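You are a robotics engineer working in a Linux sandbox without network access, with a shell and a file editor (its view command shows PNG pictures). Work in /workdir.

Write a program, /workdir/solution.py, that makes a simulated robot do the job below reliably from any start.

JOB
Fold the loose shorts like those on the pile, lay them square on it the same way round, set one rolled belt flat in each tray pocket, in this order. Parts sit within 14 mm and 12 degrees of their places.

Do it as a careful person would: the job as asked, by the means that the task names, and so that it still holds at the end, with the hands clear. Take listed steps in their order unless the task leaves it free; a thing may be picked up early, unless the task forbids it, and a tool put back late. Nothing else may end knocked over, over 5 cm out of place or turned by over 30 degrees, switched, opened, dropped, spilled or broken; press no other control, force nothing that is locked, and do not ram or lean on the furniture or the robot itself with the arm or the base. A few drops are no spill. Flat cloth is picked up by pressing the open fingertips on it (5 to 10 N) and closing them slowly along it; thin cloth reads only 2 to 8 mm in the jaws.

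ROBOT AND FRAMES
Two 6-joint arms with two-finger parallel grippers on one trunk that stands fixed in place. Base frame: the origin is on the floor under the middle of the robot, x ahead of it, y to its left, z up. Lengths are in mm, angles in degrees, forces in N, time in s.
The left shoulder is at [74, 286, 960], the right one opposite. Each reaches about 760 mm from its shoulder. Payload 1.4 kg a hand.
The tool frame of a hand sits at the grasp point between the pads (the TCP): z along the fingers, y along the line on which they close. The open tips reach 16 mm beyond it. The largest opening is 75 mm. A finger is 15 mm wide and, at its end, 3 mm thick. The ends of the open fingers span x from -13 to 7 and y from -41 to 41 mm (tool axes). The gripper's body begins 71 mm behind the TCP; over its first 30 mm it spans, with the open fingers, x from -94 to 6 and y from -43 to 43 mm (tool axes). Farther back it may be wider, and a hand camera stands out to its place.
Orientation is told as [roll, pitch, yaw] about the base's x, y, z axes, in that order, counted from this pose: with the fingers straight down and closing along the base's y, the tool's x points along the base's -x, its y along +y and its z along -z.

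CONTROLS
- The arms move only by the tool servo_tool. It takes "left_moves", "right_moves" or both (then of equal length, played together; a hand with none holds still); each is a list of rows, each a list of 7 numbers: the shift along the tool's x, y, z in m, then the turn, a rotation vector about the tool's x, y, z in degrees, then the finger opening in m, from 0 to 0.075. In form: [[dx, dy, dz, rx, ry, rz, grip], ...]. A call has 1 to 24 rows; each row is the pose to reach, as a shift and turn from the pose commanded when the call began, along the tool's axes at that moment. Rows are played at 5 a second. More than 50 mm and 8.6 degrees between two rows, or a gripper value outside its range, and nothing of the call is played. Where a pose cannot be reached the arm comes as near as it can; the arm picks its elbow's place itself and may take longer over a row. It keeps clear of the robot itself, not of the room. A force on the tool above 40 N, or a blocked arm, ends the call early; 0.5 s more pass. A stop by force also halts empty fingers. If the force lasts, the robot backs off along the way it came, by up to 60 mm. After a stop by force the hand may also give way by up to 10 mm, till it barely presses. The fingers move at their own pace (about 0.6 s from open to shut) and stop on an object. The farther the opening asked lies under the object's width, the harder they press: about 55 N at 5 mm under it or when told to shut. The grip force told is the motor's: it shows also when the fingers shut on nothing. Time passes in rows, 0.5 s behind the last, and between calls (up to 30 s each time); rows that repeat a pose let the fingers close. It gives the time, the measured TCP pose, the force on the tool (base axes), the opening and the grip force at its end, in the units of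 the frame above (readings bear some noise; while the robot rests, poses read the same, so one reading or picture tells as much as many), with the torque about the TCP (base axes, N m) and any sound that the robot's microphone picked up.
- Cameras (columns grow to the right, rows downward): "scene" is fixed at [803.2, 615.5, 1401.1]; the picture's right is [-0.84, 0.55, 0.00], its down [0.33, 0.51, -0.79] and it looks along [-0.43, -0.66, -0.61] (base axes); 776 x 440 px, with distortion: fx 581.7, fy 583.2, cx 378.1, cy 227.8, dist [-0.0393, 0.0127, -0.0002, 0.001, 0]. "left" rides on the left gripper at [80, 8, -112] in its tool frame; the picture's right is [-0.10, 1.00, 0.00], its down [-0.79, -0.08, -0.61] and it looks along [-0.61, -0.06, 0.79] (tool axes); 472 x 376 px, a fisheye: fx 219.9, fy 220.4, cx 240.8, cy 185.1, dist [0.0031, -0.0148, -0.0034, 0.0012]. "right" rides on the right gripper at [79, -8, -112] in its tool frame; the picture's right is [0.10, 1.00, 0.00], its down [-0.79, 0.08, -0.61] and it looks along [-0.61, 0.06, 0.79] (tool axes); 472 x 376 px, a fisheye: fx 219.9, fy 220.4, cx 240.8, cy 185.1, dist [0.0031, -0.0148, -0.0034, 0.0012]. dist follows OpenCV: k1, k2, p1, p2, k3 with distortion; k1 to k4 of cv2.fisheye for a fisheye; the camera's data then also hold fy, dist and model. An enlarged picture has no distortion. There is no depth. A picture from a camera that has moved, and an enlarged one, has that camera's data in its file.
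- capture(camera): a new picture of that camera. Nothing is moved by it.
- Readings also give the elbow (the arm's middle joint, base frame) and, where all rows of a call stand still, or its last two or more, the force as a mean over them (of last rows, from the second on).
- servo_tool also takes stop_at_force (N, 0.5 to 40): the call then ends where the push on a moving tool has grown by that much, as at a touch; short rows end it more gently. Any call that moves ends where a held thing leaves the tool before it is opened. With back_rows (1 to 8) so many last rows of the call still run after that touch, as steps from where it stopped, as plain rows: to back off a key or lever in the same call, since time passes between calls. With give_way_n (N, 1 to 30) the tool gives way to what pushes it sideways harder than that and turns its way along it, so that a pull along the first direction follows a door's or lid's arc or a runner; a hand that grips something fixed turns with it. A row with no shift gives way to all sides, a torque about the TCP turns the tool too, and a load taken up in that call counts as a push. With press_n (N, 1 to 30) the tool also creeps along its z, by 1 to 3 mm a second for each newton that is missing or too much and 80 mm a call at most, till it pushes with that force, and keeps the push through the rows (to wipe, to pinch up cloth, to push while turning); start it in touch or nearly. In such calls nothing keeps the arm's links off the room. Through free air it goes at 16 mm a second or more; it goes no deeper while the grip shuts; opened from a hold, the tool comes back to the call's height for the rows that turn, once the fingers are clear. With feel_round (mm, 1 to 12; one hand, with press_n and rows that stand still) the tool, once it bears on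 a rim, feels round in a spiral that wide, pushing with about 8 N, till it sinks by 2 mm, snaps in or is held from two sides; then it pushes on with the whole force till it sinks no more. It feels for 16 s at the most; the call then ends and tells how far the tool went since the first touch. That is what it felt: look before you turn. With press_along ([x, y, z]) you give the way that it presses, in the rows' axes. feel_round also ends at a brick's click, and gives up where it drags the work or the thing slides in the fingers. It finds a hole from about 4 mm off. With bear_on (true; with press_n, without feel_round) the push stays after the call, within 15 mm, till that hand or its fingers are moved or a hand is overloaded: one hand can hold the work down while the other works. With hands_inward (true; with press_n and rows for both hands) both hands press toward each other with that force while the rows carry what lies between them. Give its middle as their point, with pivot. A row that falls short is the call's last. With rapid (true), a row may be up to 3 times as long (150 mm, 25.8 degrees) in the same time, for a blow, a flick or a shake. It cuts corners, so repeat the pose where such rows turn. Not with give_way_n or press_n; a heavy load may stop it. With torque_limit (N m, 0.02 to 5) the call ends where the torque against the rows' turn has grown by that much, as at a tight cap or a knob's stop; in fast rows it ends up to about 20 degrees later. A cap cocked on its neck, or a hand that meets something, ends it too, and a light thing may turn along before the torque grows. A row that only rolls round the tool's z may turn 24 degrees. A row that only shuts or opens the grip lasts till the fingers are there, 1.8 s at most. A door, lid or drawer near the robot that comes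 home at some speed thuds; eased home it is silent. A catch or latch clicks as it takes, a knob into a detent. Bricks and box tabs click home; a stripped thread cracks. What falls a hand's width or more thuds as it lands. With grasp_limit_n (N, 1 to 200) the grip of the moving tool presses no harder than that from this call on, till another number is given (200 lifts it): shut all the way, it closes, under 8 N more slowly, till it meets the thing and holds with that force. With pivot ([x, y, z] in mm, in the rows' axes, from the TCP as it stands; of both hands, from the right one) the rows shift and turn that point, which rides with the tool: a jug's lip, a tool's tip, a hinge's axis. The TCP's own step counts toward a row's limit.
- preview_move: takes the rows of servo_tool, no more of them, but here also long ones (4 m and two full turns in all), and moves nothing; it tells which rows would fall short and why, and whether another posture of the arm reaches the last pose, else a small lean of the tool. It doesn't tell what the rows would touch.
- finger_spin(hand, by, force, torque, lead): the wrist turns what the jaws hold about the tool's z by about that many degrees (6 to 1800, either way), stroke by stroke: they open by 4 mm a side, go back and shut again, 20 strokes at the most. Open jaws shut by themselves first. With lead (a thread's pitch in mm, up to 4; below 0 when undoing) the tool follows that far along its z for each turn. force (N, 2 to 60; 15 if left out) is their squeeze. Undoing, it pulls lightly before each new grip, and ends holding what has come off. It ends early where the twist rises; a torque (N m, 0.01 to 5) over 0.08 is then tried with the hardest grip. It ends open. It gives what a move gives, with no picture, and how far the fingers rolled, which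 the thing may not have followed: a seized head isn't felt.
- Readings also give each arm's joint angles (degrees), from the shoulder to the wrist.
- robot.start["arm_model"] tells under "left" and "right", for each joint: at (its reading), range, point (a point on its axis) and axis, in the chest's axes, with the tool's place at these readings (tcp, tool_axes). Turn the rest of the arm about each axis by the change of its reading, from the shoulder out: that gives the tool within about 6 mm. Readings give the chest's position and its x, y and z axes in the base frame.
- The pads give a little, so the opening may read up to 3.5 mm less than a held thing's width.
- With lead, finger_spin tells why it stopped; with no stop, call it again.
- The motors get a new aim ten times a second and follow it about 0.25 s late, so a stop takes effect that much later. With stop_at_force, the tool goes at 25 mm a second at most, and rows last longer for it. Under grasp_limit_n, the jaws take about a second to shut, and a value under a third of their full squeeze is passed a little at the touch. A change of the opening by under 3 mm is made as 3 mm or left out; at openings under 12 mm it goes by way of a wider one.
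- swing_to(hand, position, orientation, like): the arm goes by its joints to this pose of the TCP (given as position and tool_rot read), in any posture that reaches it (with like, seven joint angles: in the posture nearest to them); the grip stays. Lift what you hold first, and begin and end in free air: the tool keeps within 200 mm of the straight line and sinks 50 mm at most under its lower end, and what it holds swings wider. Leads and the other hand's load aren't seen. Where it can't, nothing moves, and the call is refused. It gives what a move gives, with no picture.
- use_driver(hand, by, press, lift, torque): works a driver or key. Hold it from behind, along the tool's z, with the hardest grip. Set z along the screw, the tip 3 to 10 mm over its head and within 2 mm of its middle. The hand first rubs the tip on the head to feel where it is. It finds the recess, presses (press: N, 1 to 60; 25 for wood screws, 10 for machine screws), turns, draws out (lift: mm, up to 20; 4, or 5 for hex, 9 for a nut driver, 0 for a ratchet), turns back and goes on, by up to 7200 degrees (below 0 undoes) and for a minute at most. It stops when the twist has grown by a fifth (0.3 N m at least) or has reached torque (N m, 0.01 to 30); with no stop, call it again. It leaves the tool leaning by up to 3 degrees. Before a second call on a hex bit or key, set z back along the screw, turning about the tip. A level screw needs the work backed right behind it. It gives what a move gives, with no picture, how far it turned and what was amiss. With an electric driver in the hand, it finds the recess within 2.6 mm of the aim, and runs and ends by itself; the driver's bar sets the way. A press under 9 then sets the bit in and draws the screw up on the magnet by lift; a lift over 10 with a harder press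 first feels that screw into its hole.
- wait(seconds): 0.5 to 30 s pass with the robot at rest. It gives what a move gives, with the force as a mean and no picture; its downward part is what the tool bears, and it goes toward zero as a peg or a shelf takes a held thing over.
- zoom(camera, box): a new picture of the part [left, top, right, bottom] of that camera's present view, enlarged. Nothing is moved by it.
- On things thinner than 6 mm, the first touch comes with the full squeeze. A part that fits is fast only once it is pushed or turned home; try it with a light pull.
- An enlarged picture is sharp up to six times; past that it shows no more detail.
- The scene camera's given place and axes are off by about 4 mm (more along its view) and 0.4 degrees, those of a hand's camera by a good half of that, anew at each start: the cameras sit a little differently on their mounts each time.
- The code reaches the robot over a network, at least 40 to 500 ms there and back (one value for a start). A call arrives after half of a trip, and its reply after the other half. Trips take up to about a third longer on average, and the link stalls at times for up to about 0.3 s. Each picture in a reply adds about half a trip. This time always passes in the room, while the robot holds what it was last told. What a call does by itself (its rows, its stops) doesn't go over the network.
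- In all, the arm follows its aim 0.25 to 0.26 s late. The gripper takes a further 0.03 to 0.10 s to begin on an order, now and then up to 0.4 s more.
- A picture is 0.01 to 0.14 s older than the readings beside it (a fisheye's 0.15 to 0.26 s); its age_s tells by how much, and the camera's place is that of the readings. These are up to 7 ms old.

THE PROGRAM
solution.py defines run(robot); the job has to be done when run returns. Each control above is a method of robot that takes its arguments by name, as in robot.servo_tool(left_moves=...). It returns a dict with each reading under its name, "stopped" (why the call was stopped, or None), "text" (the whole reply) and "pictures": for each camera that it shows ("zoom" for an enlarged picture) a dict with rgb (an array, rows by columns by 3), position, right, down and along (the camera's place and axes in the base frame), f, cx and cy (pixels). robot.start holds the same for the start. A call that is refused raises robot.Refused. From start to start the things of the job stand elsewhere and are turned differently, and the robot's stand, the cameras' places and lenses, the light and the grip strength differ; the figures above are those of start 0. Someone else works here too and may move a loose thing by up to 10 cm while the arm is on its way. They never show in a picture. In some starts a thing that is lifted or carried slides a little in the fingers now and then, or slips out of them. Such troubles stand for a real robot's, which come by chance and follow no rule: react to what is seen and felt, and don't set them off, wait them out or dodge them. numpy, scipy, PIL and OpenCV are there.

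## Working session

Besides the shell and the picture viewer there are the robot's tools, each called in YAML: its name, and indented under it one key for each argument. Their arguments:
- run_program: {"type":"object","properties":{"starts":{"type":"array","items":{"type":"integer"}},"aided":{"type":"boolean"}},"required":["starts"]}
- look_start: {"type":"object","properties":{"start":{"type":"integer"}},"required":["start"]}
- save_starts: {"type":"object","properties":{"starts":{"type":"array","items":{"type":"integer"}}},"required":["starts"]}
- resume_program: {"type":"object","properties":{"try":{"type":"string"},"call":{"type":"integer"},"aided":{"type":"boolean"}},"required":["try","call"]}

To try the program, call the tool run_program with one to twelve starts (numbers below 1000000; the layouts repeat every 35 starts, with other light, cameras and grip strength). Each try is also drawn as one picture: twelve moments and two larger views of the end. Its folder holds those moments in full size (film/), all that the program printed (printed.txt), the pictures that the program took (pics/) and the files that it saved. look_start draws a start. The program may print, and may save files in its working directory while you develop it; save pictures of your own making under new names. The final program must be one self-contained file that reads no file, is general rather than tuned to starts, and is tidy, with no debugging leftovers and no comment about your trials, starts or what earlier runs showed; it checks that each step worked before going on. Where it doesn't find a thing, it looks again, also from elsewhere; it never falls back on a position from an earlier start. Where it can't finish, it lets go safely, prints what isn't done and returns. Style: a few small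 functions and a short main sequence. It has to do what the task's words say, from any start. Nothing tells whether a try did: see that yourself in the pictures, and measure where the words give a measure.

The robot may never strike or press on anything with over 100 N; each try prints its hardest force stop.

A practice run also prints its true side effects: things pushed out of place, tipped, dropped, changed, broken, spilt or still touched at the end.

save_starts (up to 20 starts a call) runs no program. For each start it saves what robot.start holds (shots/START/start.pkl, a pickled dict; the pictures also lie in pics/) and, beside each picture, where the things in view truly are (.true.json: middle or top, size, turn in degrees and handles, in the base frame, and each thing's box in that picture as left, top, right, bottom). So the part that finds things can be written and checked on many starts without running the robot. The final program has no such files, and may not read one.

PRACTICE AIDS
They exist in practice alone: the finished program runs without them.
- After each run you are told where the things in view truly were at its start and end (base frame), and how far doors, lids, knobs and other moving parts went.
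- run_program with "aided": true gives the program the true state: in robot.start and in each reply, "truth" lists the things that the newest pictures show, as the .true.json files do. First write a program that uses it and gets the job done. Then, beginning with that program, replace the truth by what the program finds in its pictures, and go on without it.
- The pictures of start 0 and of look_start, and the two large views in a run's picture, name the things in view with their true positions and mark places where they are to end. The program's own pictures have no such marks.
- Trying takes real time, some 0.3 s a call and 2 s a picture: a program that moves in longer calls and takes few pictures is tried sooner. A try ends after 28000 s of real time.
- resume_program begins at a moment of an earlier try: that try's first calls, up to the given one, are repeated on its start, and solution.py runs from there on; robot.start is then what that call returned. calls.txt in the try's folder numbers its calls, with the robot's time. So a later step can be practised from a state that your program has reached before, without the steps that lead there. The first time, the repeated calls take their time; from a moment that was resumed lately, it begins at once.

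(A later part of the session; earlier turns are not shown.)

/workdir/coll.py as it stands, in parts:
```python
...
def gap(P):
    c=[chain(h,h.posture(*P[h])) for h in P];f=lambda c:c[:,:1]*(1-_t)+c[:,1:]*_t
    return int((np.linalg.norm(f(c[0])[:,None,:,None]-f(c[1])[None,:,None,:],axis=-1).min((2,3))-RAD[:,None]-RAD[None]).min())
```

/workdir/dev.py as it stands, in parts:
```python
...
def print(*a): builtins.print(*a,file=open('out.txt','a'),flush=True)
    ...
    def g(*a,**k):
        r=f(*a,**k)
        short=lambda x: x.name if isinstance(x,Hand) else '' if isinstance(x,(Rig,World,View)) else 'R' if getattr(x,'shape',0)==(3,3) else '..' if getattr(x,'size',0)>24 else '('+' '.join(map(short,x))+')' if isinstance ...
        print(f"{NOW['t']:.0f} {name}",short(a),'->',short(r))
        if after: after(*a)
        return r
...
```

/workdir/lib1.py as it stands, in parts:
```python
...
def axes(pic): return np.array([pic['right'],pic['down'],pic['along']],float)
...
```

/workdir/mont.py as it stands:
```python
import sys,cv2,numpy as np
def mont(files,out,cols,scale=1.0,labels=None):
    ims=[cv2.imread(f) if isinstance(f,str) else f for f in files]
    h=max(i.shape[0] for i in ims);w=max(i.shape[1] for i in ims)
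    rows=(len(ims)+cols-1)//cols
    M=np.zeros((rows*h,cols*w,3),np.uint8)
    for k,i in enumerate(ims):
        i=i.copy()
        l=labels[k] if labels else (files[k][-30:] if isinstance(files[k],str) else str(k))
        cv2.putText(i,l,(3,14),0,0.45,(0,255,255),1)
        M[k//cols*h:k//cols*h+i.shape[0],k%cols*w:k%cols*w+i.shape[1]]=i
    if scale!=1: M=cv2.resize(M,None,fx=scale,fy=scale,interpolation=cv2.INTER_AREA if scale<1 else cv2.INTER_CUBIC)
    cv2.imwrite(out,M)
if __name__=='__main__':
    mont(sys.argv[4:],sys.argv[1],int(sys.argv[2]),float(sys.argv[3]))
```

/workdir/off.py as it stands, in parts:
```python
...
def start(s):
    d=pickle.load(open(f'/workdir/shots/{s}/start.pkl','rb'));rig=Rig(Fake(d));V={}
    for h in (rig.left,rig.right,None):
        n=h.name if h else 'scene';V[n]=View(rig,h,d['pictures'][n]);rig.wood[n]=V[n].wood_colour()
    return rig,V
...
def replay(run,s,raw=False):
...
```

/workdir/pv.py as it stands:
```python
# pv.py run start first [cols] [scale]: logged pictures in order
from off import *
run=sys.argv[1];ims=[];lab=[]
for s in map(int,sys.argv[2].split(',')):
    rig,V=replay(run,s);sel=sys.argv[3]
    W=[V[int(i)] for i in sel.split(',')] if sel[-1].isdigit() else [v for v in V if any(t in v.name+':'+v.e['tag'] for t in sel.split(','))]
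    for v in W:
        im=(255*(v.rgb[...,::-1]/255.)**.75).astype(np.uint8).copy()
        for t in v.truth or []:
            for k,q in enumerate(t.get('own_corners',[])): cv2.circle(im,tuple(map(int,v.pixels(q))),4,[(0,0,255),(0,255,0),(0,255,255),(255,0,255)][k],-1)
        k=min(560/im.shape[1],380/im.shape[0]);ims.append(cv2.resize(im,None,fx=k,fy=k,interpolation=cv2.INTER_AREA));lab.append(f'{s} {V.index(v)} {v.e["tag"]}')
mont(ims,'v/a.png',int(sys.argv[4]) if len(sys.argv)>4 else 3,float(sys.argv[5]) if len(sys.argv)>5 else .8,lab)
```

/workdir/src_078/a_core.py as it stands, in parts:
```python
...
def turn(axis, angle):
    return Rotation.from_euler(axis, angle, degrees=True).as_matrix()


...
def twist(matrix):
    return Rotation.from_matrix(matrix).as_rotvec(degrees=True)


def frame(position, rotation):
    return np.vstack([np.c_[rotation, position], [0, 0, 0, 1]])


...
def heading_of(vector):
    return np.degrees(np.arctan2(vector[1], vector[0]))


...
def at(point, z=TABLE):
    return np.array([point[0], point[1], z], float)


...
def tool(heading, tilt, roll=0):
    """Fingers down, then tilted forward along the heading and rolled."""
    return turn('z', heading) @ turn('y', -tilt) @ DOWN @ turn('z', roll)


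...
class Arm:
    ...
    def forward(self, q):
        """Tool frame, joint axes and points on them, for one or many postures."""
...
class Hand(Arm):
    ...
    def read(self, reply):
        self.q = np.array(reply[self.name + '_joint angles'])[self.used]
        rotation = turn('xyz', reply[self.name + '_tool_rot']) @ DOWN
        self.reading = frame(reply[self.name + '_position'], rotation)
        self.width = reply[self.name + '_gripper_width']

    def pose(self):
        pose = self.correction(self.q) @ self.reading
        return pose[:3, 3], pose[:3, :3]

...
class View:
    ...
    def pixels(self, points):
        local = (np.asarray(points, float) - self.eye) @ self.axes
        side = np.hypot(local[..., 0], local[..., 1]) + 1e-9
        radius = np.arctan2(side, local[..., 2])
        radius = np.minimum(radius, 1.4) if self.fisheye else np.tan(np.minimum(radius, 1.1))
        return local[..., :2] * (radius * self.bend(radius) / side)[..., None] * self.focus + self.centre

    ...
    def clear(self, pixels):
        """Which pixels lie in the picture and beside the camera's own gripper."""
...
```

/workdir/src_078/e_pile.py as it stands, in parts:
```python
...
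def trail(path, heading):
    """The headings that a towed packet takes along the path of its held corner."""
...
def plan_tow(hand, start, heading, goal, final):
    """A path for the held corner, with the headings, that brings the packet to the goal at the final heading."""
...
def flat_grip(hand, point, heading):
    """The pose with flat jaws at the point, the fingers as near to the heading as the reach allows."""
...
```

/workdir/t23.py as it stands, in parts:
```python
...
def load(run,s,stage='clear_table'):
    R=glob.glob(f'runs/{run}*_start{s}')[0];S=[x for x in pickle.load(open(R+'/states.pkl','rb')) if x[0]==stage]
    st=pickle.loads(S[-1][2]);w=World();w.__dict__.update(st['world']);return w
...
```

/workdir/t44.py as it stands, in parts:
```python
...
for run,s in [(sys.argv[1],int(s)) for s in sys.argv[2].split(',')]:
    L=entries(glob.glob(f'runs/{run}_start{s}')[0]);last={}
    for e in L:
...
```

View /workdir/v/a.png

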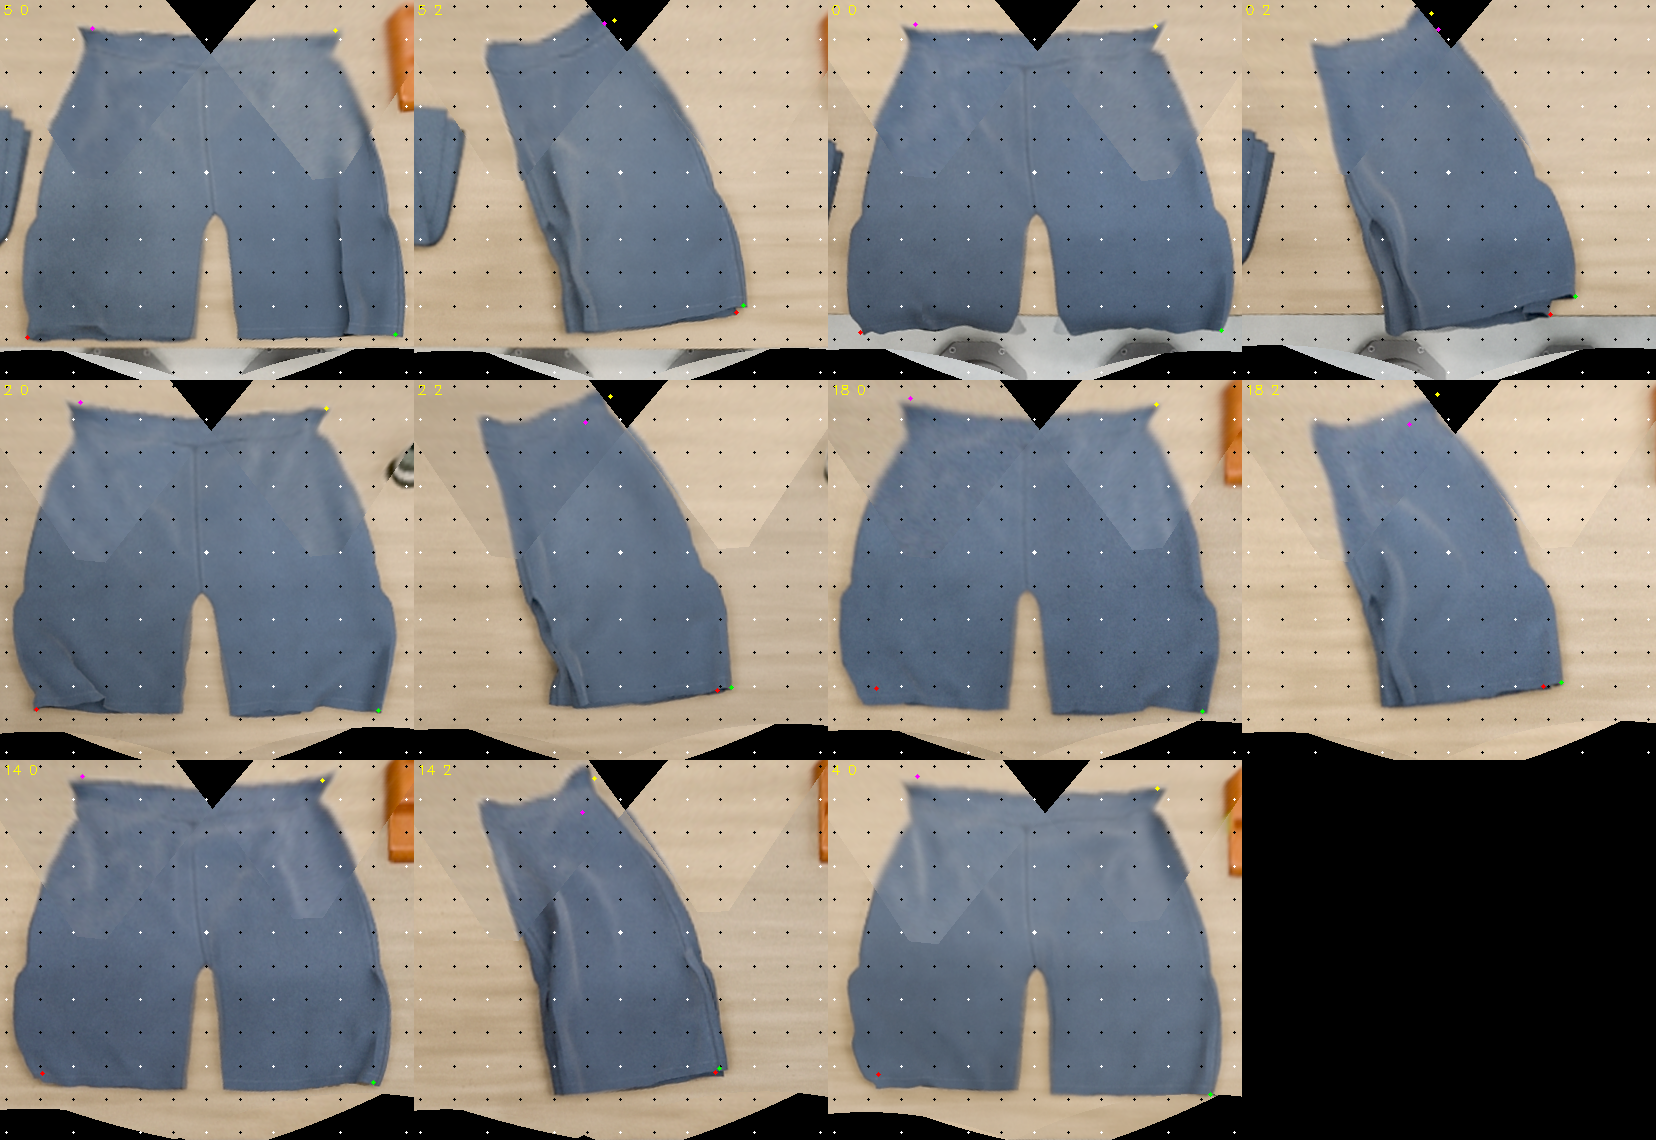

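```bash
cd /workdir && cat t42.py off.py ov.py; grep -h -A1 "scoop" runs/07[5-9]_start*/out.txt runs/085_start*/out.txt | grep -A1 "right:" | grep " w " | awk '{printf "%s/%s  ",$2,$3}'; python3 pv.py 085 14,18,0 watch_tow 3 1
```

```text
from ov import *
import re,time
def silhouette(grid, view, outline, floor, thickness):
    casts = [view.eye[:2] + (outline - view.eye[:2]) * np.reshape((view.eye[2] - TABLE) / (view.eye[2] - z), (-1, 1))
             for z in (floor, floor + thickness / 2, floor + thickness)]
    return np.any([grid.fill(cast) for cast in casts], axis=0)
def fit(view,pile,shape,held,expected,shift,spread):
    grid=Grid((held[0]-250,held[0]+450),(held[1]-480,held[1]+300),3.0)
    *colours,seen=grid.sample(view,TABLE)
    ev=np.pad(seen*(1.0*is_cloth(*colours)-is_wood(*colours)),12).astype(np.float32)
    base=silhouette(grid,view,pile,TABLE+4,26)
    off=grid.clearance(~grid.fill(pile))
    best=[]
    sx,sy=np.meshgrid(np.arange(-36,37,3),np.arange(-36,37,3),indexing='ij')
    prior=((sx-shift[0])**2+(sy-shift[1])**2)/spread**2*20
    for a in expected+np.arange(-25,26.):
        o=held[:2]+shape@turn('z',a)[:2,:2].T
        c,r=np.clip(grid.cells(o),0,np.array(off.shape[::-1])-1).T
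        floor=np.maximum(np.interp(off[r,c],[0,70],[PILE_TOP,TABLE]),held[2]-8-SL*np.linalg.norm(shape,axis=1))
        m=base|silhouette(grid,view,o,floor+4,18)
        sc=cv2.matchTemplate(ev,m.astype(np.float32),cv2.TM_CCORR)-prior-(a-expected)**2*.1
        k=np.unravel_index(sc.argmax(),sc.shape);best.append((sc[k],a,(sx[k],sy[k]),m))
    _,a,sh,m=max(best,key=lambda b:b[0])
    return a,sh,ev,m
SL=float(sys.argv[1]) if len(sys.argv)>1 else .35
K=float(sys.argv[2]);ims=[];lab=[];E=[]
for s in (9,14,2,18):
    rig,V=replay('077',s);R=f'runs/077_start{s}'
    w=World();w.__dict__.update(pickle.loads([x for x in pickle.load(open(R+'/states.pkl','rb')) if x[0]=='stack'][0][2])['world'])
    O=[v for v in V if 'folded_outline' in v.e['tag']]
    pile=outline_in(w,O[:2],w.pile,PILE_TOP-8);pk=outline_in(w,O[2:4],w.packet,TABLE+14)
    T=[tuple(map(float,m)) for m in re.findall(r'turn (\S+) (\S+) rigid (\S+)',open(R+'/out.txt').read())]
    L=[v for v in V if v.name=='left' and 'packet_turn' in v.e['tag']];G=[v.e['pose']['left'][0]+10*v.e['pose']['left'][1][:,2] for v in L]
    W=[v for v in V if v.name=='right' and 'packet_turn' in v.e['tag']][-5:]
    shape=(pk[::4]-G[0][:2])*K;sh=(0,0);sp=25
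    for v,g,t in zip(W[:3],G[1:],T[1:]):
        t0=time.time();a,sh,ev,m=fit(v,pile[::4],shape,g,t[0],sh,sp);sp=5
        print(s,'exp %.0f true %.1f rigid %.1f'%t,'fit %.1f'%a,'err %.1f'%(a-t[1]),sh,round(time.time()-t0,2));E.append(a-t[1])
        im=np.repeat((ev*80+128).astype(np.uint8)[...,None],3,2)
        cv2.drawContours(im,[o+[12+sh[1]//3,12+sh[0]//3] for o in outlines(m)],-1,(0,0,255),1);ims.append(im[::-1,::-1].copy());lab.append(str(s))
print("R",np.round(E),np.mean(E),np.std(E))
mont(ims,'v/a.png',5,1.1,lab)
# offline helpers
import glob,pickle,json,sys,numpy as np,cv2
from mont import mont
np.set_printoptions(precision=2,suppress=True,linewidth=200)
exec(''.join(open(f).read()+'\n\n' for f in sorted(glob.glob('/workdir/src/[a-y]_*.py'))))
class Fake:
    class Refused(Exception): pass
    def __init__(s,start): s.start=start
def start(s):
    d=pickle.load(open(f'/workdir/shots/{s}/start.pkl','rb'));rig=Rig(Fake(d));V={}
    for h in (rig.left,rig.right,None):
        n=h.name if h else 'scene';V[n]=View(rig,h,d['pictures'][n]);rig.wood[n]=V[n].wood_colour()
    return rig,V
def entries(R):
    L=[];f=open(R+'/log.pkl','rb')
    while True:
        try: L.append(pickle.load(f))
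        except Exception: return L
def replay(run,s,raw=False):
    R=glob.glob(f'/workdir/runs/{run}*_start{s}')[0];L=entries(R)
    d=pickle.load(open(f'/workdir/shots/{s%35}/start.pkl','rb'));rig=Rig(Fake(d));V=[]
    try:
        st=pickle.loads(pickle.load(open(R+'/states.pkl','rb'))[0][2])
        for h,dd in zip(rig.hands,st['hands']): h.__dict__.update(dd)
    except Exception as e: print(e)
    for e in L:
        h={'left':rig.left,'right':rig.right,'scene':None}[e['cam']];e['pic']['rgb']=cv2.imdecode(e['pic']['rgb'],1)
        if not raw: rig.left.errors,rig.right.errors,rig.mounts,_=e['cal']
        rig.wood=e['cal'][3]
        if h: h.q,h.width=e['q'],e['opening']
        v=View(rig,h,e['pic']);v.truth=e['truth'];v.e=e;V.append(v)
    return rig,V
def truths(V,name): return np.array(list({tuple(t['centre']) for v in V for t in v.truth or [] if t['name']==name}))
def dry(hand,path,step=30):
    "worst shortfall, worst joint step and postures along a path of poses"
    pts=[(np.array(p,float),r,0,0) for p,r in path];q=hand.posture(*pts[0][:2]);worst=jump=0;qs=[q.astype(int).tolist()]
    for a,b in zip(pts,pts[1:]):
        n=int(np.ceil(max(1,np.linalg.norm(b[0]-a[0])/step,np.linalg.norm(twist(a[1].T@b[1]))/7.8)))
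        for i in range(n):
            p,r,*_=between(a,b,(i+1)/n);q2=hand.solve(p,r,q);P=hand.forward(q2)[0]
            worst=max(worst,np.linalg.norm(P[:3,3]-p)+np.linalg.norm(twist(r@P[:3,:3].T)));jump=max(jump,abs(q2-q).max());q=q2
        qs.append(q.astype(int).tolist())
    return int(worst),int(jump),qs
from off import *
def ortho(vs,box,cell,z=745,grid=50,org=(0,0),pts=True):
    G=Grid(box[:2],box[2:],cell);acc=np.zeros((*G.x.shape,3));W=np.full(G.x.shape,1e-30)
    for v in vs:
        px=v.pixels(np.dstack([G.x,G.y,0*G.x+z])).astype(np.float32)
        im=cv2.remap(v.rgb[...,::-1].copy(),px,None,cv2.INTER_CUBIC)/np.exp(v.rig.wood[v.name][::-1])*[150,180,205]
        w=v.clear(px)*(500/np.hypot(np.hypot(G.x-v.eye[0],G.y-v.eye[1]),v.eye[2]-z))**16;acc+=im*w[...,None];W+=w
    im=np.clip(255*(np.maximum(acc/W[...,None],0)/255)**.7,0,255).astype(np.uint8)
    if grid:
        for x in np.arange(-1500,1500,grid):
            for y in np.arange(-1500,1500,grid): cv2.circle(im,tuple(map(int,G.cells(np.array([x+org[0],y+org[1]])))),2 if x==y==0 else 1,(255,255,255) if x%100==0==y%100 else (0,0,0),-1)
    for v in vs[-1:] if pts else []:
        for t in v.truth or []:
            for k,q in enumerate(t.get('own_corners',[])): cv2.circle(im,tuple(map(int,G.cells(np.array(q)))),2,[(0,0,255),(0,255,0),(0,255,255),(255,0,255)][k],-1)
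    return im[::-1,::-1].copy()
2.9/1.9  3.8/5.0  5.2/2.9  3.5/3.1  3.6/3.8  2.5/6.5  3.1/1.8  3.5/3.2  44.9/45.1  2.9/4.0  4.3/2.9  4.2/3.8  44.5/44.7  45.2/44.7  45.2/44.5  4.2/4.8  4.2/6.3  6.9/4.0  8.4/4.8  4.2/4.8  4.2/2.6  
```

View /workdir/v/a.png

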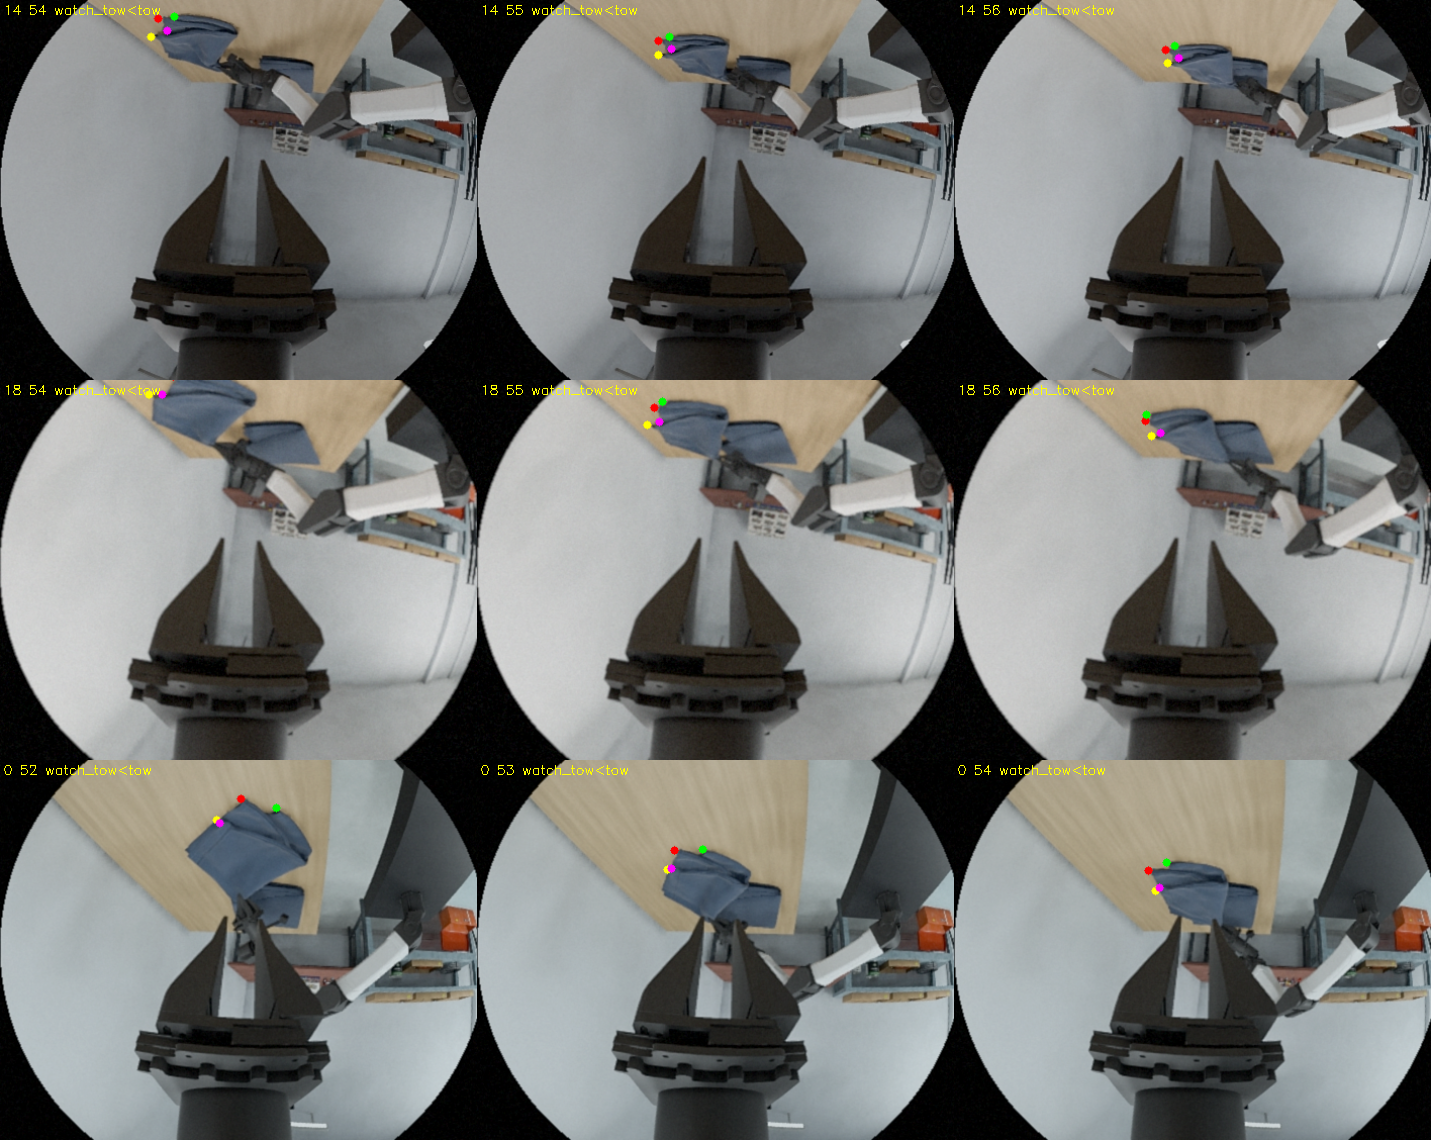

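```bash
cd /workdir && nproc && cat coll.py | head -40 && cat > t51.py <<'EOF'
from off import *
rig,V=start(0);h=rig.right
print(h.limits.T, h.points, h.base)
rng=np.random.default_rng(0)
CAM=np.array([79,-8,-112,1.]);AX=np.array([[.10,1,0],[-.79,.08,-.61],[-.61,.06,.79]])
lo,hi=h.limits.T.copy();lo[2]=50
Q=rng.uniform(lo,hi,(1500000,6));Q[:,2]=rng.uniform(52,75,len(Q));Q[:,0]=rng.uniform(10,85,len(Q))*h.axes[0,2];Q[:,1]=rng.uniform(-30,60,len(Q))
P=np.concatenate([h.forward(q)[0] for q in np.array_split(Q,30)]);eye=(P@CAM)[:,:3]
for pile in [(532,429),(502,572),(446,727),(507,856),(414,927)]:
    t=np.array([pile[0]+40,pile[1]-90,775]);d=t-eye;n=np.linalg.norm(d,axis=1);l=np.einsum('ij,nkj,nk->ni',AX,P[:,:3,:3],d/n[:,None])
    el=np.degrees(np.arcsin(-d[:,2]/n));u,v=np.degrees(np.arctan2(l[:,0],l[:,2])),np.degrees(np.arcsin(l[:,1]))
    ok=(abs(u)<25)&(v>-32)&(v<-22)&(eye[:,0]>300)
    for k in np.argsort(-np.where(ok,el-n/40,-99))[:3]:
        z=P[k,:3,2];hd,tl=heading_of(z),np.degrees(np.arccos(-z[2]));roll=twist(tool(hd,tl).T@P[k,:3,:3])[2]
        print(pile,'el %.0f d %.0f'%(el[k],n[k]),eye[k].astype(int),'tcp',P[k,:3,3].astype(int),'tool %.0f %.0f %.0f'%(hd,tl,roll),Q[k].astype(int),'uv %.0f %.0f'%(u[k],v[k]))
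EOF
python3 t51.py
```

```text
2
from t32 import *
RAD=np.load('v/radii.npy');_t=np.linspace(0,1,15)[:,None]
def gap(P):
    c=[chain(h,h.posture(*P[h])) for h in P];f=lambda c:c[:,:1]*(1-_t)+c[:,1:]*_t
    return int((np.linalg.norm(f(c[0])[:,None,:,None]-f(c[1])[None,:,None,:],axis=-1).min((2,3))-RAD[:,None]-RAD[None]).min())
[[-145.  -85.   27.  -84.   10. -115.]
 [ 170.  115.  169.   84.  170.  115.]] [[  60.  -299.9  919.1]
 [  74.9 -313.2  960. ]
 [  88.3 -325.1 1223.4]
 [ 275.  -491.6 1256.1]
 [ 304.9 -518.3 1182.5]
 [ 275.3 -492.5 1146.8]] [  60.  -299.9  919.1]
(532, 429) el 56 d 321 [ 473  189 1042] tcp [439 282 947] tool 65 54 -111 [  59   55   55   15   85 -114] uv 24 -30
(532, 429) el 57 d 376 [ 495  150 1090] tcp [450 243 999] tool 70 53 -106 [  54   46   57   23   78 -114] uv 22 -29
(532, 429) el 56 d 346 [ 508  158 1063] tcp [476 260 976] tool 64 57 -107 [  54   53   55   14   82 -112] uv 22 -23
(502, 572) el 49 d 450 [ 405  217 1112] tcp [ 366  314 1023] tool 70 59 -112 [  66   48   56   16   86 -113] uv 22 -31
(502, 572) el 48 d 447 [ 427  204 1107] tcp [ 393  295 1009] tool 65 54 -114 [  63   50   52   23   88 -114] uv 11 -29
(502, 572) el 50 d 534 [ 389  171 1181] tcp [ 364  279 1099] tool 65 67 -115 [  66   35   67   10   91 -114] uv 25 -22
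(446, 727) el 44 d 665 [ 340  182 1238] tcp [ 293  280 1154] tool 75 62 -110 [  70   32   54   31   86 -112] uv 18 -31
(446, 727) el 45 d 714 [ 349  152 1280] tcp [ 304  260 1209] tool 74 68 -107 [  69   28   52   31   85 -109] uv 23 -26
(446, 727) el 44 d 661 [ 362  175 1231] tcp [ 313  282 1160] tool 76 67 -106 [  68   31   58   22   83 -109] uv 22 -28
(507, 856) el 39 d 801 [ 385  163 1277] tcp [ 343  278 1217] tool 75 77 -110 [  65   32   53   17   80 -112] uv 25 -24
(507, 856) el 38 d 820 [ 349  152 1280] tcp [ 304  260 1209] tool 74 68 -107 [  69   28   52   31   85 -109] uv 18 -31
(507, 856) el 38 d 821 [ 406  130 1275] tcp [ 360  242 1210] tool 75 71 -107 [  61   28   56   24   77 -111] uv 19 -27
(414, 927) el 35 d 739 [ 325  244 1197] tcp [ 282  356 1131] tool 76 76 -114 [  74   43   55    4   87 -114] uv 19 -24
(414, 927) el 36 d 787 [ 306  213 1232] tcp [ 253  323 1168] tool 81 76 -113 [  74   32   65    5   83 -114] uv 24 -28
(414, 927) el 33 d 716 [ 364  241 1161] tcp [ 313  361 1117] tool 77 79 -101 [  71   47   52    0   83 -102] uv 22 -25/workdir/t51.py:11: RuntimeWarning: invalid value encountered in arcsin
  el=np.degrees(np.arcsin(-d[:,2]/n));u,v=np.degrees(np.arctan2(l[:,0],l[:,2])),np.degrees(np.arcsin(l[:,1]))
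```

```bash
cd /workdir && cat > t52.py <<'EOF'
from off import *
import re
D=[]
for run,ss in [(a.split(':')[0],map(int,a.split(':')[1].split(','))) for a in sys.argv[1:]]:
  for s in ss:
    rig,V=replay(run,s);R=f'runs/{run}_start{s}';txt=open(R+'/out.txt').read()
    w=pickle.loads([x for x in pickle.load(open(R+'/states.pkl','rb')) if x[0]=='tow'][0][2])['world']
    T=[tuple(map(float,m)) for m in re.findall(r'turn expected (\S+) seen (\S+) rigid (\S+)',txt)]
    L=[float(m) for m in re.findall(r'lie_of.*\] (\S+) \[',txt)]
    point,goal,pull,final,shape=w['tow'];turned=0;true=0;hand=rig.left;k=0
    for rest in (430,280,160,0):
        points,headings=plan_tow(hand,point,pull+turned,goal,pull+final)
        to_go=np.r_[np.cumsum(np.hypot(*np.diff(points,axis=0).T)[::-1])[::-1],0]
        leg=[i for i in range(1,len(points)) if to_go[i]>=rest][::-int(np.ceil(24/to_go[-2]))][::-1]
        if not leg: continue
        end=T[k][2] if rest else L[-1]-L[1]
        D.append((s,rest,points[:leg[-1]+1],pull,true,end))
        if rest: point=points[leg[-1]];turned=T[k][1];true=T[k][2];k+=1
    print(s,'pull %.0f final %.1f'%(pull,final),T,L[-1]-L[1])
def miss(x,sel):
    global TRAIL
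    TRAIL=x[0];return np.array([trail(p,pull+x[1]+a)[-1]-pull-x[1]-b for s,r,p,pull,a,b in D if r in sel])
for sel in ((430,),(280,),(160,),(0,),(430,280,160),(430,280,160,0)):
    x=least_squares(miss,[220,0],args=(sel,),loss='soft_l1',f_scale=3).x
    print(sel,x,miss(x,sel).round(),'now',miss([220,0],sel).round() if len(sel)<2 else '')
EOF
python3 t52.py 078:13,30,9 085:0,2,18,14,5
```

```text
13 pull 132 final -3.0 [(-86.8, -83.8, -67.6), (-59.9, -36.9, -25.8), (-17.4, -15.4, -2.9)] -2.4
30 pull 136 final -7.2 [(-70.7, -53.7, -47.4), (-39.5, -23.5, -15.2), (-4.9, -1.9, 2.4)] -4.2
9 pull 128 final -22.6 [(-38.1, -48.1, -44.9), (-47.9, -49.9, -46.5), (-38.5, -31.5, -27.3)] -21.400000000000002
0 pull 130 final -5.1 [(-54.8, -67.8, -61.5), (-61.0, -46.0, -42.6), (-19.2, -17.2, -12.4)] -5.1000000000000005
2 pull 130 final 5.0 [(-49.1, -59.1, -56.3), (-46.9, -38.9, -38.6), (-15.0, -11.0, -10.7)] 4.7
18 pull 128 final 25.1 [(-48.2, -38.2, -31.0), (-21.5, -12.5, -5.1), (12.4, 13.4, 21.5)] 25.400000000000002
14 pull 134 final 6.4 [(-52.4, -27.4, -17.2), (-14.1, -5.1, 4.1), (7.1, 6.1, 15.0)] 13.6
5 pull 134 final -5.9 [(-58.0, -70.0, -69.2), (-70.7, -58.7, -59.3), (-35.1, -34.1, -34.1)] -8.8
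(430,) [220.   -19.24] [ -4.  -7.  18.  18.  19.  -0. -18.  22.] now [-19. -23.   7.   7.   7. -17. -35.  11.]
(280,) [220.   -25.82] [-14.  -9.  14.  -1.   6.  -1.  -1.   2.] now [-25. -21.   0. -16.  -7. -13. -13. -11.]
(160,) [220.   -13.22] [-3.  3. -4. -1. -0. -0.  3.  1.] now [-6. -2. -9. -4. -4. -4. -3. -1.]
(0,) [220.     3.26] [ 3. -3. -1.  1. -1.  2. -5.  1.] now [ 5. -1.  1.  3.  1.  4. -3.  3.]
(430, 280, 160) [220.   -20.37] [ -3. -16.  -1.  -6. -12.   5.  19.  11.  -1.  19.  -4.   0.  20.   4.   1.   1.  -3.   2. -17.  -4.   6.  23.  -0.   2.] now 
(430, 280, 160, 0) [220.   -11.73] [-10. -20.  -3.  11. -13. -15.   2.   5.  13.   6.  -4.   7.  13.  -9.  -1.   8.  15.  -1.  -1.   6.  -7.  -7.  -0.  10. -25.  -7.   2.   3.  18.  -5.   1.   8.] now 
```

```bash
cd /workdir && sed -i 's/    global TRAIL/    import off/; s/    TRAIL=x\[0\]/    off.TRAIL=x[0]/' t52.py && cat >> t52.py <<'EOF'
for s,r,p,pull,a,b in D:
    st=np.diff(p,axis=0).T;print(s,r,'len %.0f'%np.hypot(*st).sum(),'dir',(heading_of(st)-pull)[[0,len(st[0])//2,-1]].round(),'from',a,'to',round(b,1),p[0].round(),p[-1].round())
EOF
python3 t52.py 078:13,30,9 085:0,2,18,14,5 | tail -38
```

```text
(430,) [ 76.58 -21.29] [-8. -5.  7. -2.  8. 13. -0. -2.] now [-19. -23.   7.   7.   7. -17. -35.  11.]
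(280,) [81.03 -1.83] [-8. -8.  5. -2.  9.  3. -3.  2.] now [-25. -21.   0. -16.  -7. -13. -13. -11.]
(160,) [208.27  -9.64] [-3.  2. -5. -1. -0.  0.  2.  2.] now [-6. -2. -9. -4. -4. -4. -3. -1.]
(0,) [258.86   1.91] [ 4. -1. -0.  1. -2.  2. -3. -1.] now [ 5. -1.  1.  3.  1.  4. -3.  3.]
(430, 280, 160) [190.71 -17.18] [ -9. -15.   1. -10. -11.   7.  14.  10.  -0.  13.  -4.   4.  15.   4.   4.  -2.  -2.   5. -19.  -3.   6.  16.  -1.   5.] now 
(430, 280, 160, 0) [166.3   -5.56] [-22. -18.  -0.   9. -22. -15.   4.   1.   4.   4.  -4.   4.   1. -10.   4.   7.   4.  -0.   4.   6. -12.  -6.   4.   8. -28.  -7.   2.  -0.   4.  -6.   7.  11.] now 
13 430 len 491 dir [ -66. -122.  -67.] from 0 to -67.6 [384. 211.] [761. 469.]
13 280 len 148 dir [-56. -32. -18.] from -67.6 to -25.8 [761. 469.] [740. 612.]
13 160 len 99 dir [-37.  17.  26.] from -25.8 to -2.9 [740. 612.] [651. 655.]
13 0 len 185 dir [45. -4. -5.] from -2.9 to -2.4 [651. 655.] [509. 758.]
30 430 len 510 dir [-59. -95. -57.] from 0 to -47.4 [370. 238.] [659. 642.]
30 280 len 154 dir [-50. -26.  -8.] from -47.4 to -15.2 [659. 642.] [611. 783.]
30 160 len 130 dir [37. 22.  7.] from -15.2 to 2.4 [611. 783.] [491. 829.]
30 0 len 180 dir [ 42. -25.  -7.] from 2.4 to -4.2 [491. 829.] [388. 961.]
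9 430 len 232 dir [-60. -63. -60.] from 0 to -44.9 [372. 243.] [464. 455.]
9 280 len 178 dir [-75. -49. -31.] from -44.9 to -46.5 [464. 455.] [502. 623.]
9 160 len 124 dir [-46. -22.  -8.] from -46.5 to -27.3 [502. 623.] [473. 741.]
9 0 len 194 dir [ 29. -25. -24.] from -27.3 to -21.4 [473. 741.] [388. 877.]
0 430 len 273 dir [-59. -86. -87.] from 0 to -61.5 [382. 184.] [556. 389.]
0 280 len 203 dir [-111.  -59.  -20.] from -61.5 to -42.6 [556. 389.] [625. 548.]
0 160 len 123 dir [14. 26. 33.] from -42.6 to -12.4 [625. 548.] [516. 602.]
0 0 len 171 dir [43. -6. -8.] from -12.4 to -5.1 [516. 602.] [394. 695.]
2 430 len 284 dir [-60. -77. -64.] from 0 to -56.3 [364. 229.] [511. 471.]
2 280 len 182 dir [-79. -33.  -8.] from -56.3 to -38.6 [511. 471.] [516. 637.]
2 160 len 122 dir [15. 24. 28.] from -38.6 to -10.7 [516. 637.] [408. 694.]
2 0 len 180 dir [49. 12.  3.] from -10.7 to 4.7 [408. 694.] [259. 762.]
18 430 len 529 dir [-60. -76. -22.] from 0 to -31.0 [390. 234.] [615. 685.]
18 280 len 157 dir [-30.  -5.  19.] from -31.0 to -5.1 [615. 685.] [539. 815.]
18 160 len 125 dir [ -12.   46. -305.] from -5.1 to 21.5 [539. 815.] [417. 818.]
18 0 len 165 dir [-287.   25.   24.] from 21.5 to 25.4 [417. 818.] [263. 851.]
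14 430 len 635 dir [-60. -86. -22.] from 0 to -17.2 [378. 214.] [629. 756.]
14 280 len 138 dir [-10.   1.   9.] from -17.2 to 4.1 [629. 756.] [532. 853.]
14 160 len 133 dir [37. 21. 13.] from 4.1 to 15.0 [532. 853.] [410. 902.]
14 0 len 162 dir [-1.  8.  8.] from 15.0 to 13.6 [410. 902.] [ 285. 1004.]
5 430 len 275 dir [ -60.  -92. -101.] from 0 to -69.2 [396. 105.] [569. 308.]
5 280 len 197 dir [-130.  -74.  -24.] from -69.2 to -59.3 [569. 308.] [665. 437.]
5 160 len 108 dir [ 1. 11. 20.] from -59.3 to -34.1 [665. 437.] [578. 500.]
5 0 len 181 dir [26. 20. -0.] from -34.1 to -8.8 [578. 500.] [417. 570.]
```

```bash
cd /workdir && cat t32.py | head -20; cat > t53.py <<'EOF'
from coll import *
import off
rig,V=start(0);h=rig.right;L=rig.left
v=V['right'];rel=np.linalg.inv(frame(*h.pose()))@v.told
def cam(q):
    P=h.forward(q)[0]@rel;v.eye,v.axes=P[:3,3],P[:3,:3];v.opening=20;return v
piles=[(532,429,-3),(502,572,-5),(556,660,2),(626,642,-1),(391,665,5),(446,727,-23),(412,791,23),(507,856,-2),(414,927,8)]
for px,py,u in piles:
    f=np.interp(py,[430,850],[0,1]);q=np.array(eval(sys.argv[1]))*(1-f)+np.array(eval(sys.argv[2]))*f
    v=cam(q);P=h.forward(q)[0]
    st=np.array([378,np.clip(py-540,-30,150)+90.]);goal=np.array([px,py,740.])+turn('z',u)@[-122,105,0]
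    pts,hs=plan_tow(L,st,130,goal,130+u);to_go=np.r_[np.cumsum(np.hypot(*np.diff(pts,axis=0).T)[::-1])[::-1],0]
    out=[];g=[]
    for i in range(len(pts)):
        if to_go[i]<450: g.append(gap({L:flat_grip(L,at(pts[i],810),35+hs[i]-130),h:(P[:3,3],P[:3,:3])}))
    for rest in (430,280,160,0):
        i=np.flatnonzero(to_go>=rest)[-1];C=at(pts[i],775)+np.array([[-12,45,0],[260,45,0],[230,-250,0],[-12,-250,0]])@turn('z',hs[i]-130).T
        p=v.pixels(C);out.append((p.min(0).astype(int).tolist(),p.max(0).astype(int).tolist(),int(v.clear(p).sum())))
    d=v.eye-[px,py,775];print((px,py),v.eye.astype(int),'el %.0f'%np.degrees(np.arcsin(d[2]/np.linalg.norm(d))),'gap',min(g),out)
EOF
python3 t53.py "[28,30,55,30,55,-112]" "[64,30,55,25,80,-112]"
```

```text
from off import *
import re,collections
rig,V=start(0);H={'left':rig.left,'right':rig.right}
D=sum((pickle.load(open(f'runs/067_start{s}/prev.pkl','rb')) for s in (0,1)),[])
def chain(h,q):
    pose,axes,pts=h.forward(q);p=pose[:3,3];Rm=pose[:3,:3];T=lambda *v:p+Rm@v
    w=pts[4]+axes[4]*((pts[3]-pts[4])@axes[4])
    return np.array([(pts[1],pts[2]),(pts[2],pts[3]),(pts[3],w),(w,pts[4]),(w,pts[5]),(pts[5],T(-44,0,-85)),(T(-30,0,-70),T(0,0,0)),(T(0,0,-112),T(80,0,-112)),(T(-44,-40,-85),T(-44,40,-85)),(pts[2],pts[2]),(pts[3],pts[3])])
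N='upper fore link4 motor5 link5 body fing cam rack elbow w1'.split()
if __name__=='__main__':
  S=[]
  for name,A,path,text in D:
    a=H[name];b=H['left' if name=='right' else 'right'];ca=chain(a,a.posture(*A))
    m=re.search(r'(\w+) hand would fall short: row [\d, ]+\(row (\d+): ([^;]*); short by ([\d.]+) mm',text)
    if not m: S.append((0,ca,chain(b,b.posture(*path[-1]))));continue
    if m[1]!=b.name or 'other arm' not in m[3] or int(m[2])<3: continue
    i=int(m[2])-2;sh=float(m[4]);st=np.linalg.norm(path[i][0]-path[i-1][0])
    if sh>st+3: continue
    p,Rm,*_=between((*path[i],0,0),(*path[i-1],0,0),sh/st);S.append((1,ca,chain(b,b.posture(p,Rm))))
  t=np.linspace(0,1,15)[:,None];f=lambda c:c[:,:1]*(1-t)+c[:,1:]*t
(532, 429) [ 598  -80 1240] el 42 gap 315 [([345, 81], [459, 242], 4), ([316, 57], [420, 205], 4), ([294, 64], [395, 206], 4), ([280, 109], [353, 214], 3)]
(502, 572) [ 544   11 1249] el 40 gap 248 [([343, 66], [460, 226], 4), ([312, 48], [418, 195], 4), ([285, 56], [382, 190], 4), ([265, 94], [337, 195], 3)]
(556, 660) [ 501   61 1255] el 39 gap 242 [([336, 41], [423, 170], 3), ([304, 21], [393, 145], 4), ([278, 33], [365, 148], 4), ([264, 71], [331, 154], 4)]
(626, 642) [ 510   51 1254] el 39 gap 239 [([333, 27], [425, 148], 3), ([307, 7], [398, 128], 4), ([285, 17], [374, 131], 4), ([267, 56], [337, 138], 4)]
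(391, 665) [ 498   64 1255] el 38 gap 225 [([328, 60], [450, 219], 4), ([297, 56], [403, 197], 4), ([273, 72], [363, 195], 4), ([255, 111], [318, 202], 2)]
(446, 727) [ 464   95 1260] el 38 gap 184 [([335, 62], [468, 231], 4), ([306, 55], [416, 200], 4), ([279, 59], [370, 185], 4), ([254, 74], [322, 178], 3)]
(412, 791) [ 426  125 1264] el 36 gap 236 [([317, 20], [412, 142], 4), ([285, 27], [374, 139], 4), ([266, 49], [343, 143], 4), ([254, 80], [308, 156], 3)]
(507, 856) [ 389  148 1268] el 35 gap 189 [([336, 13], [428, 125], 3), ([303, 8], [392, 115], 4), ([280, 20], [361, 116], 4), ([257, 50], [322, 125], 4)]
(414, 927) [ 389  148 1268] el 32 gap 228 [([310, 12], [399, 124], 4), ([286, 18], [370, 122], 4), ([265, 37], [337, 125], 4), ([244, 73], [299, 138], 4)]
```

```bash
cd /workdir && python3 t53.py "[30,32,55,38,42,-112]" "[65,32,55,30,78,-112]"; python3 t53.py "[32,32,55,45,40,-112]" "[65,32,55,32,76,-112]"
```

```text
(532, 429) [ 587  -33 1188] el 42 gap 255 [([355, 10], [487, 189], 2), ([320, -21], [445, 141], 3), ([296, -15], [416, 141], 3), ([285, 35], [364, 150], 4)]
(502, 572) [ 534   47 1202] el 39 gap 201 [([342, 6], [477, 177], 2), ([305, -15], [431, 142], 3), ([277, -6], [388, 136], 3), ([259, 36], [334, 143], 4)]
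(556, 660) [ 492   91 1212] el 37 gap 194 [([325, -10], [429, 125], 3), ([289, -32], [393, 96], 3), ([264, -19], [359, 100], 3), ([251, 22], [321, 107], 4)]
(626, 642) [ 501   82 1210] el 37 gap 187 [([327, -25], [423, 98], 2), ([293, -47], [398, 76], 2), ([270, -37], [369, 79], 3), ([255, 4], [327, 87], 4)]
(391, 665) [ 490   93 1213] el 37 gap 189 [([319, 6], [459, 178], 3), ([285, 2], [405, 153], 4), ([261, 21], [359, 151], 4), ([245, 65], [309, 160], 4)]
(446, 727) [ 457  121 1220] el 36 gap 161 [([324, 16], [473, 196], 2), ([292, 8], [416, 162], 4), ([263, 13], [362, 147], 4), ([238, 32], [309, 141], 4)]
(412, 791) [ 420  146 1227] el 35 gap 200 [([298, -18], [404, 107], 3), ([265, -10], [361, 104], 3), ([247, 13], [327, 109], 4), ([237, 44], [291, 126], 4)]
(507, 856) [ 384  166 1234] el 33 gap 156 [([316, -19], [418, 95], 3), ([281, -23], [377, 86], 3), ([258, -9], [343, 87], 3), ([235, 23], [301, 97], 4)]
(414, 927) [ 384  166 1234] el 31 gap 195 [([289, -19], [386, 95], 3), ([264, -11], [353, 93], 3), ([243, 9], [318, 98], 4), ([223, 46], [277, 112], 4)]
(532, 429) [ 568  -16 1165] el 41 gap 226 [([343, -27], [496, 153], 2), ([302, -61], [448, 106], 1), ([281, -52], [411, 106], 3), ([270, 3], [352, 116], 4)]
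(502, 572) [ 520   58 1184] el 39 gap 182 [([331, -24], [481, 150], 2), ([292, -45], [429, 114], 3), ([265, -34], [381, 109], 3), ([249, 11], [323, 117], 4)]
(556, 660) [ 482   99 1198] el 37 gap 180 [([315, -34], [428, 100], 2), ([278, -55], [388, 74], 2), ([253, -40], [351, 77], 3), ([242, 0], [311, 84], 3)]
(626, 642) [ 490   91 1195] el 37 gap 170 [([318, -47], [417, 72], 2), ([281, -70], [392, 52], 2), ([258, -59], [360, 55], 1), ([244, -20], [316, 63], 2)]
(391, 665) [ 480  101 1198] el 37 gap 176 [([311, -17], [460, 156], 2), ([276, -21], [401, 132], 3), ([252, 0], [352, 130], 3), ([237, 46], [301, 139], 4)]
(446, 727) [ 450  127 1208] el 36 gap 154 [([318, -4], [474, 178], 2), ([285, -11], [414, 144], 3), ([256, -5], [358, 129], 3), ([230, 14], [303, 124], 4)]
(412, 791) [ 416  150 1218] el 35 gap 192 [([292, -33], [402, 92], 3), ([259, -25], [357, 89], 3), ([241, -1], [322, 94], 3), ([232, 29], [286, 113], 4)]
(507, 856) [ 383  169 1227] el 33 gap 151 [([312, -30], [417, 83], 2), ([277, -34], [375, 74], 3), ([254, -21], [340, 76], 3), ([231, 11], [297, 86], 4)]
(414, 927) [ 383  169 1227] el 31 gap 189 [([285, -30], [384, 83], 3), ([260, -23], [350, 82], 3), ([239, -2], [314, 86], 3), ([219, 35], [273, 101], 4)]
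```

```bash
cd /workdir && cat > t54.py <<'EOF'
exec(open('t52.py').read().split('def miss')[0])
def tr(p,h,rest,x):
    st=np.diff(p,axis=0);togo=rest+np.cumsum(np.hypot(*st.T)[::-1])[::-1]
    for step,g in zip(st,togo):
        T=np.interp(g,x[4:6],x[:2]);o=np.interp(g,x[4:6],x[2:4]);share=np.degrees(np.hypot(*step)/T)
        m=h+share/2*np.sin(np.radians(heading_of(step)-h-o));h+=share*np.sin(np.radians(heading_of(step)-m-o))
    return h
B=float(os.environ.get('B',3)) if 'os' in dir() else 3
def miss(x): return np.array([tr(p,pull+(a-B*(r<430)),r,x)-pull-(b-B*(r>0)) for s,r,p,pull,a,b in D])
def rep(x): print(np.round(x));[print('  ',k,miss(x)[[d[1]==k for d in D]].round()) for k in (430,280,160,0)]
rep([220,220,0,0,100,400])
for kn in ([100,400],[160,330],[200,300]):
    x=least_squares(lambda x:miss(np.r_[x,kn]),[220,100,0,0],loss='soft_l1',f_scale=3).x;rep(np.r_[x,kn])
    x=least_squares(lambda x:miss(np.r_[x,0,0,kn]),[220,100],loss='soft_l1',f_scale=3).x;rep(np.r_[x,0,0,kn])
EOF
python3 t54.py 078:13,30,9 085:0,2,18,14,5 | tail -35
```

```text
[220 220   0   0 100 400]
   430 [-16. -20.  10.  10.  10. -14. -32.  14.]
   280 [-24. -20.   2. -14.  -5. -11. -11.  -9.]
   160 [-6. -1. -8. -4. -3. -3. -1. -1.]
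   0 [ 4. -2. -0.  1. -1.  2. -4.  1.]
[292.  95.   0. -14. 100. 400.]
   430 [-14. -10.   5.  -2.   6.   6.  -8.  -2.]
   280 [-7. -5. 12. -0. 10.  5.  1.  1.]
   160 [-4.  3. -5. -0.  0.  0.  2.  2.]
   0 [ 4. -0.  0.  0. -3.  2. -4. -3.]
[304.  30.   0.   0. 100. 400.]
   430 [-13. -17. -13. -23.  -9.   1. -14. -26.]
   280 [-5. -7.  4. -2.  9.  3. -1. -2.]
   160 [-4.  3. -7.  1.  1.  1.  1.  3.]
   0 [ 4. -0.  0.  0. -3.  1. -4. -3.]
[268. 115.  -2. -11. 160. 330.]
   430 [-17. -15.   5.  -2.   5.  -0. -14.  -0.]
   280 [-7. -5. 12.  1. 11.  5.  1.  3.]
   160 [-4.  3. -5. -0.  0.  0.  3.  2.]
   0 [ 4. -0.  0.  1. -2.  2. -3. -2.]
[275.  70.   0.   0. 160. 330.]
   430 [-25. -22. -11. -20. -10.  -4. -17. -21.]
   280 [-6. -7.  6. -1. 10.  4. -2.  2.]
   160 [-5.  3. -7.  1.  1.  0.  1.  2.]
   0 [ 3. -1. -1. -0. -3.  1. -4. -3.]
[248. 120.  -1. -11. 200. 300.]
   430 [-18. -15.   5.  -1.   5.  -1. -16.   1.]
   280 [-7. -5. 12.  1. 11.  5.  1.  4.]
   160 [-5.  3. -6.  0.  0. -0.  3.  1.]
   0 [ 4. -1. -0.  1. -2.  2. -4. -1.]
[241. 102.   0.   0. 200. 300.]
   430 [-28. -25.  -6. -14.  -7.  -9. -23. -13.]
   280 [-11. -10.   4.  -5.   6.   0.  -4.  -2.]
   160 [-5.  3. -7.  0.  1. -0.  1.  2.]
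   0 [ 4. -2. -1.  1. -2.  2. -4. -1.]
```

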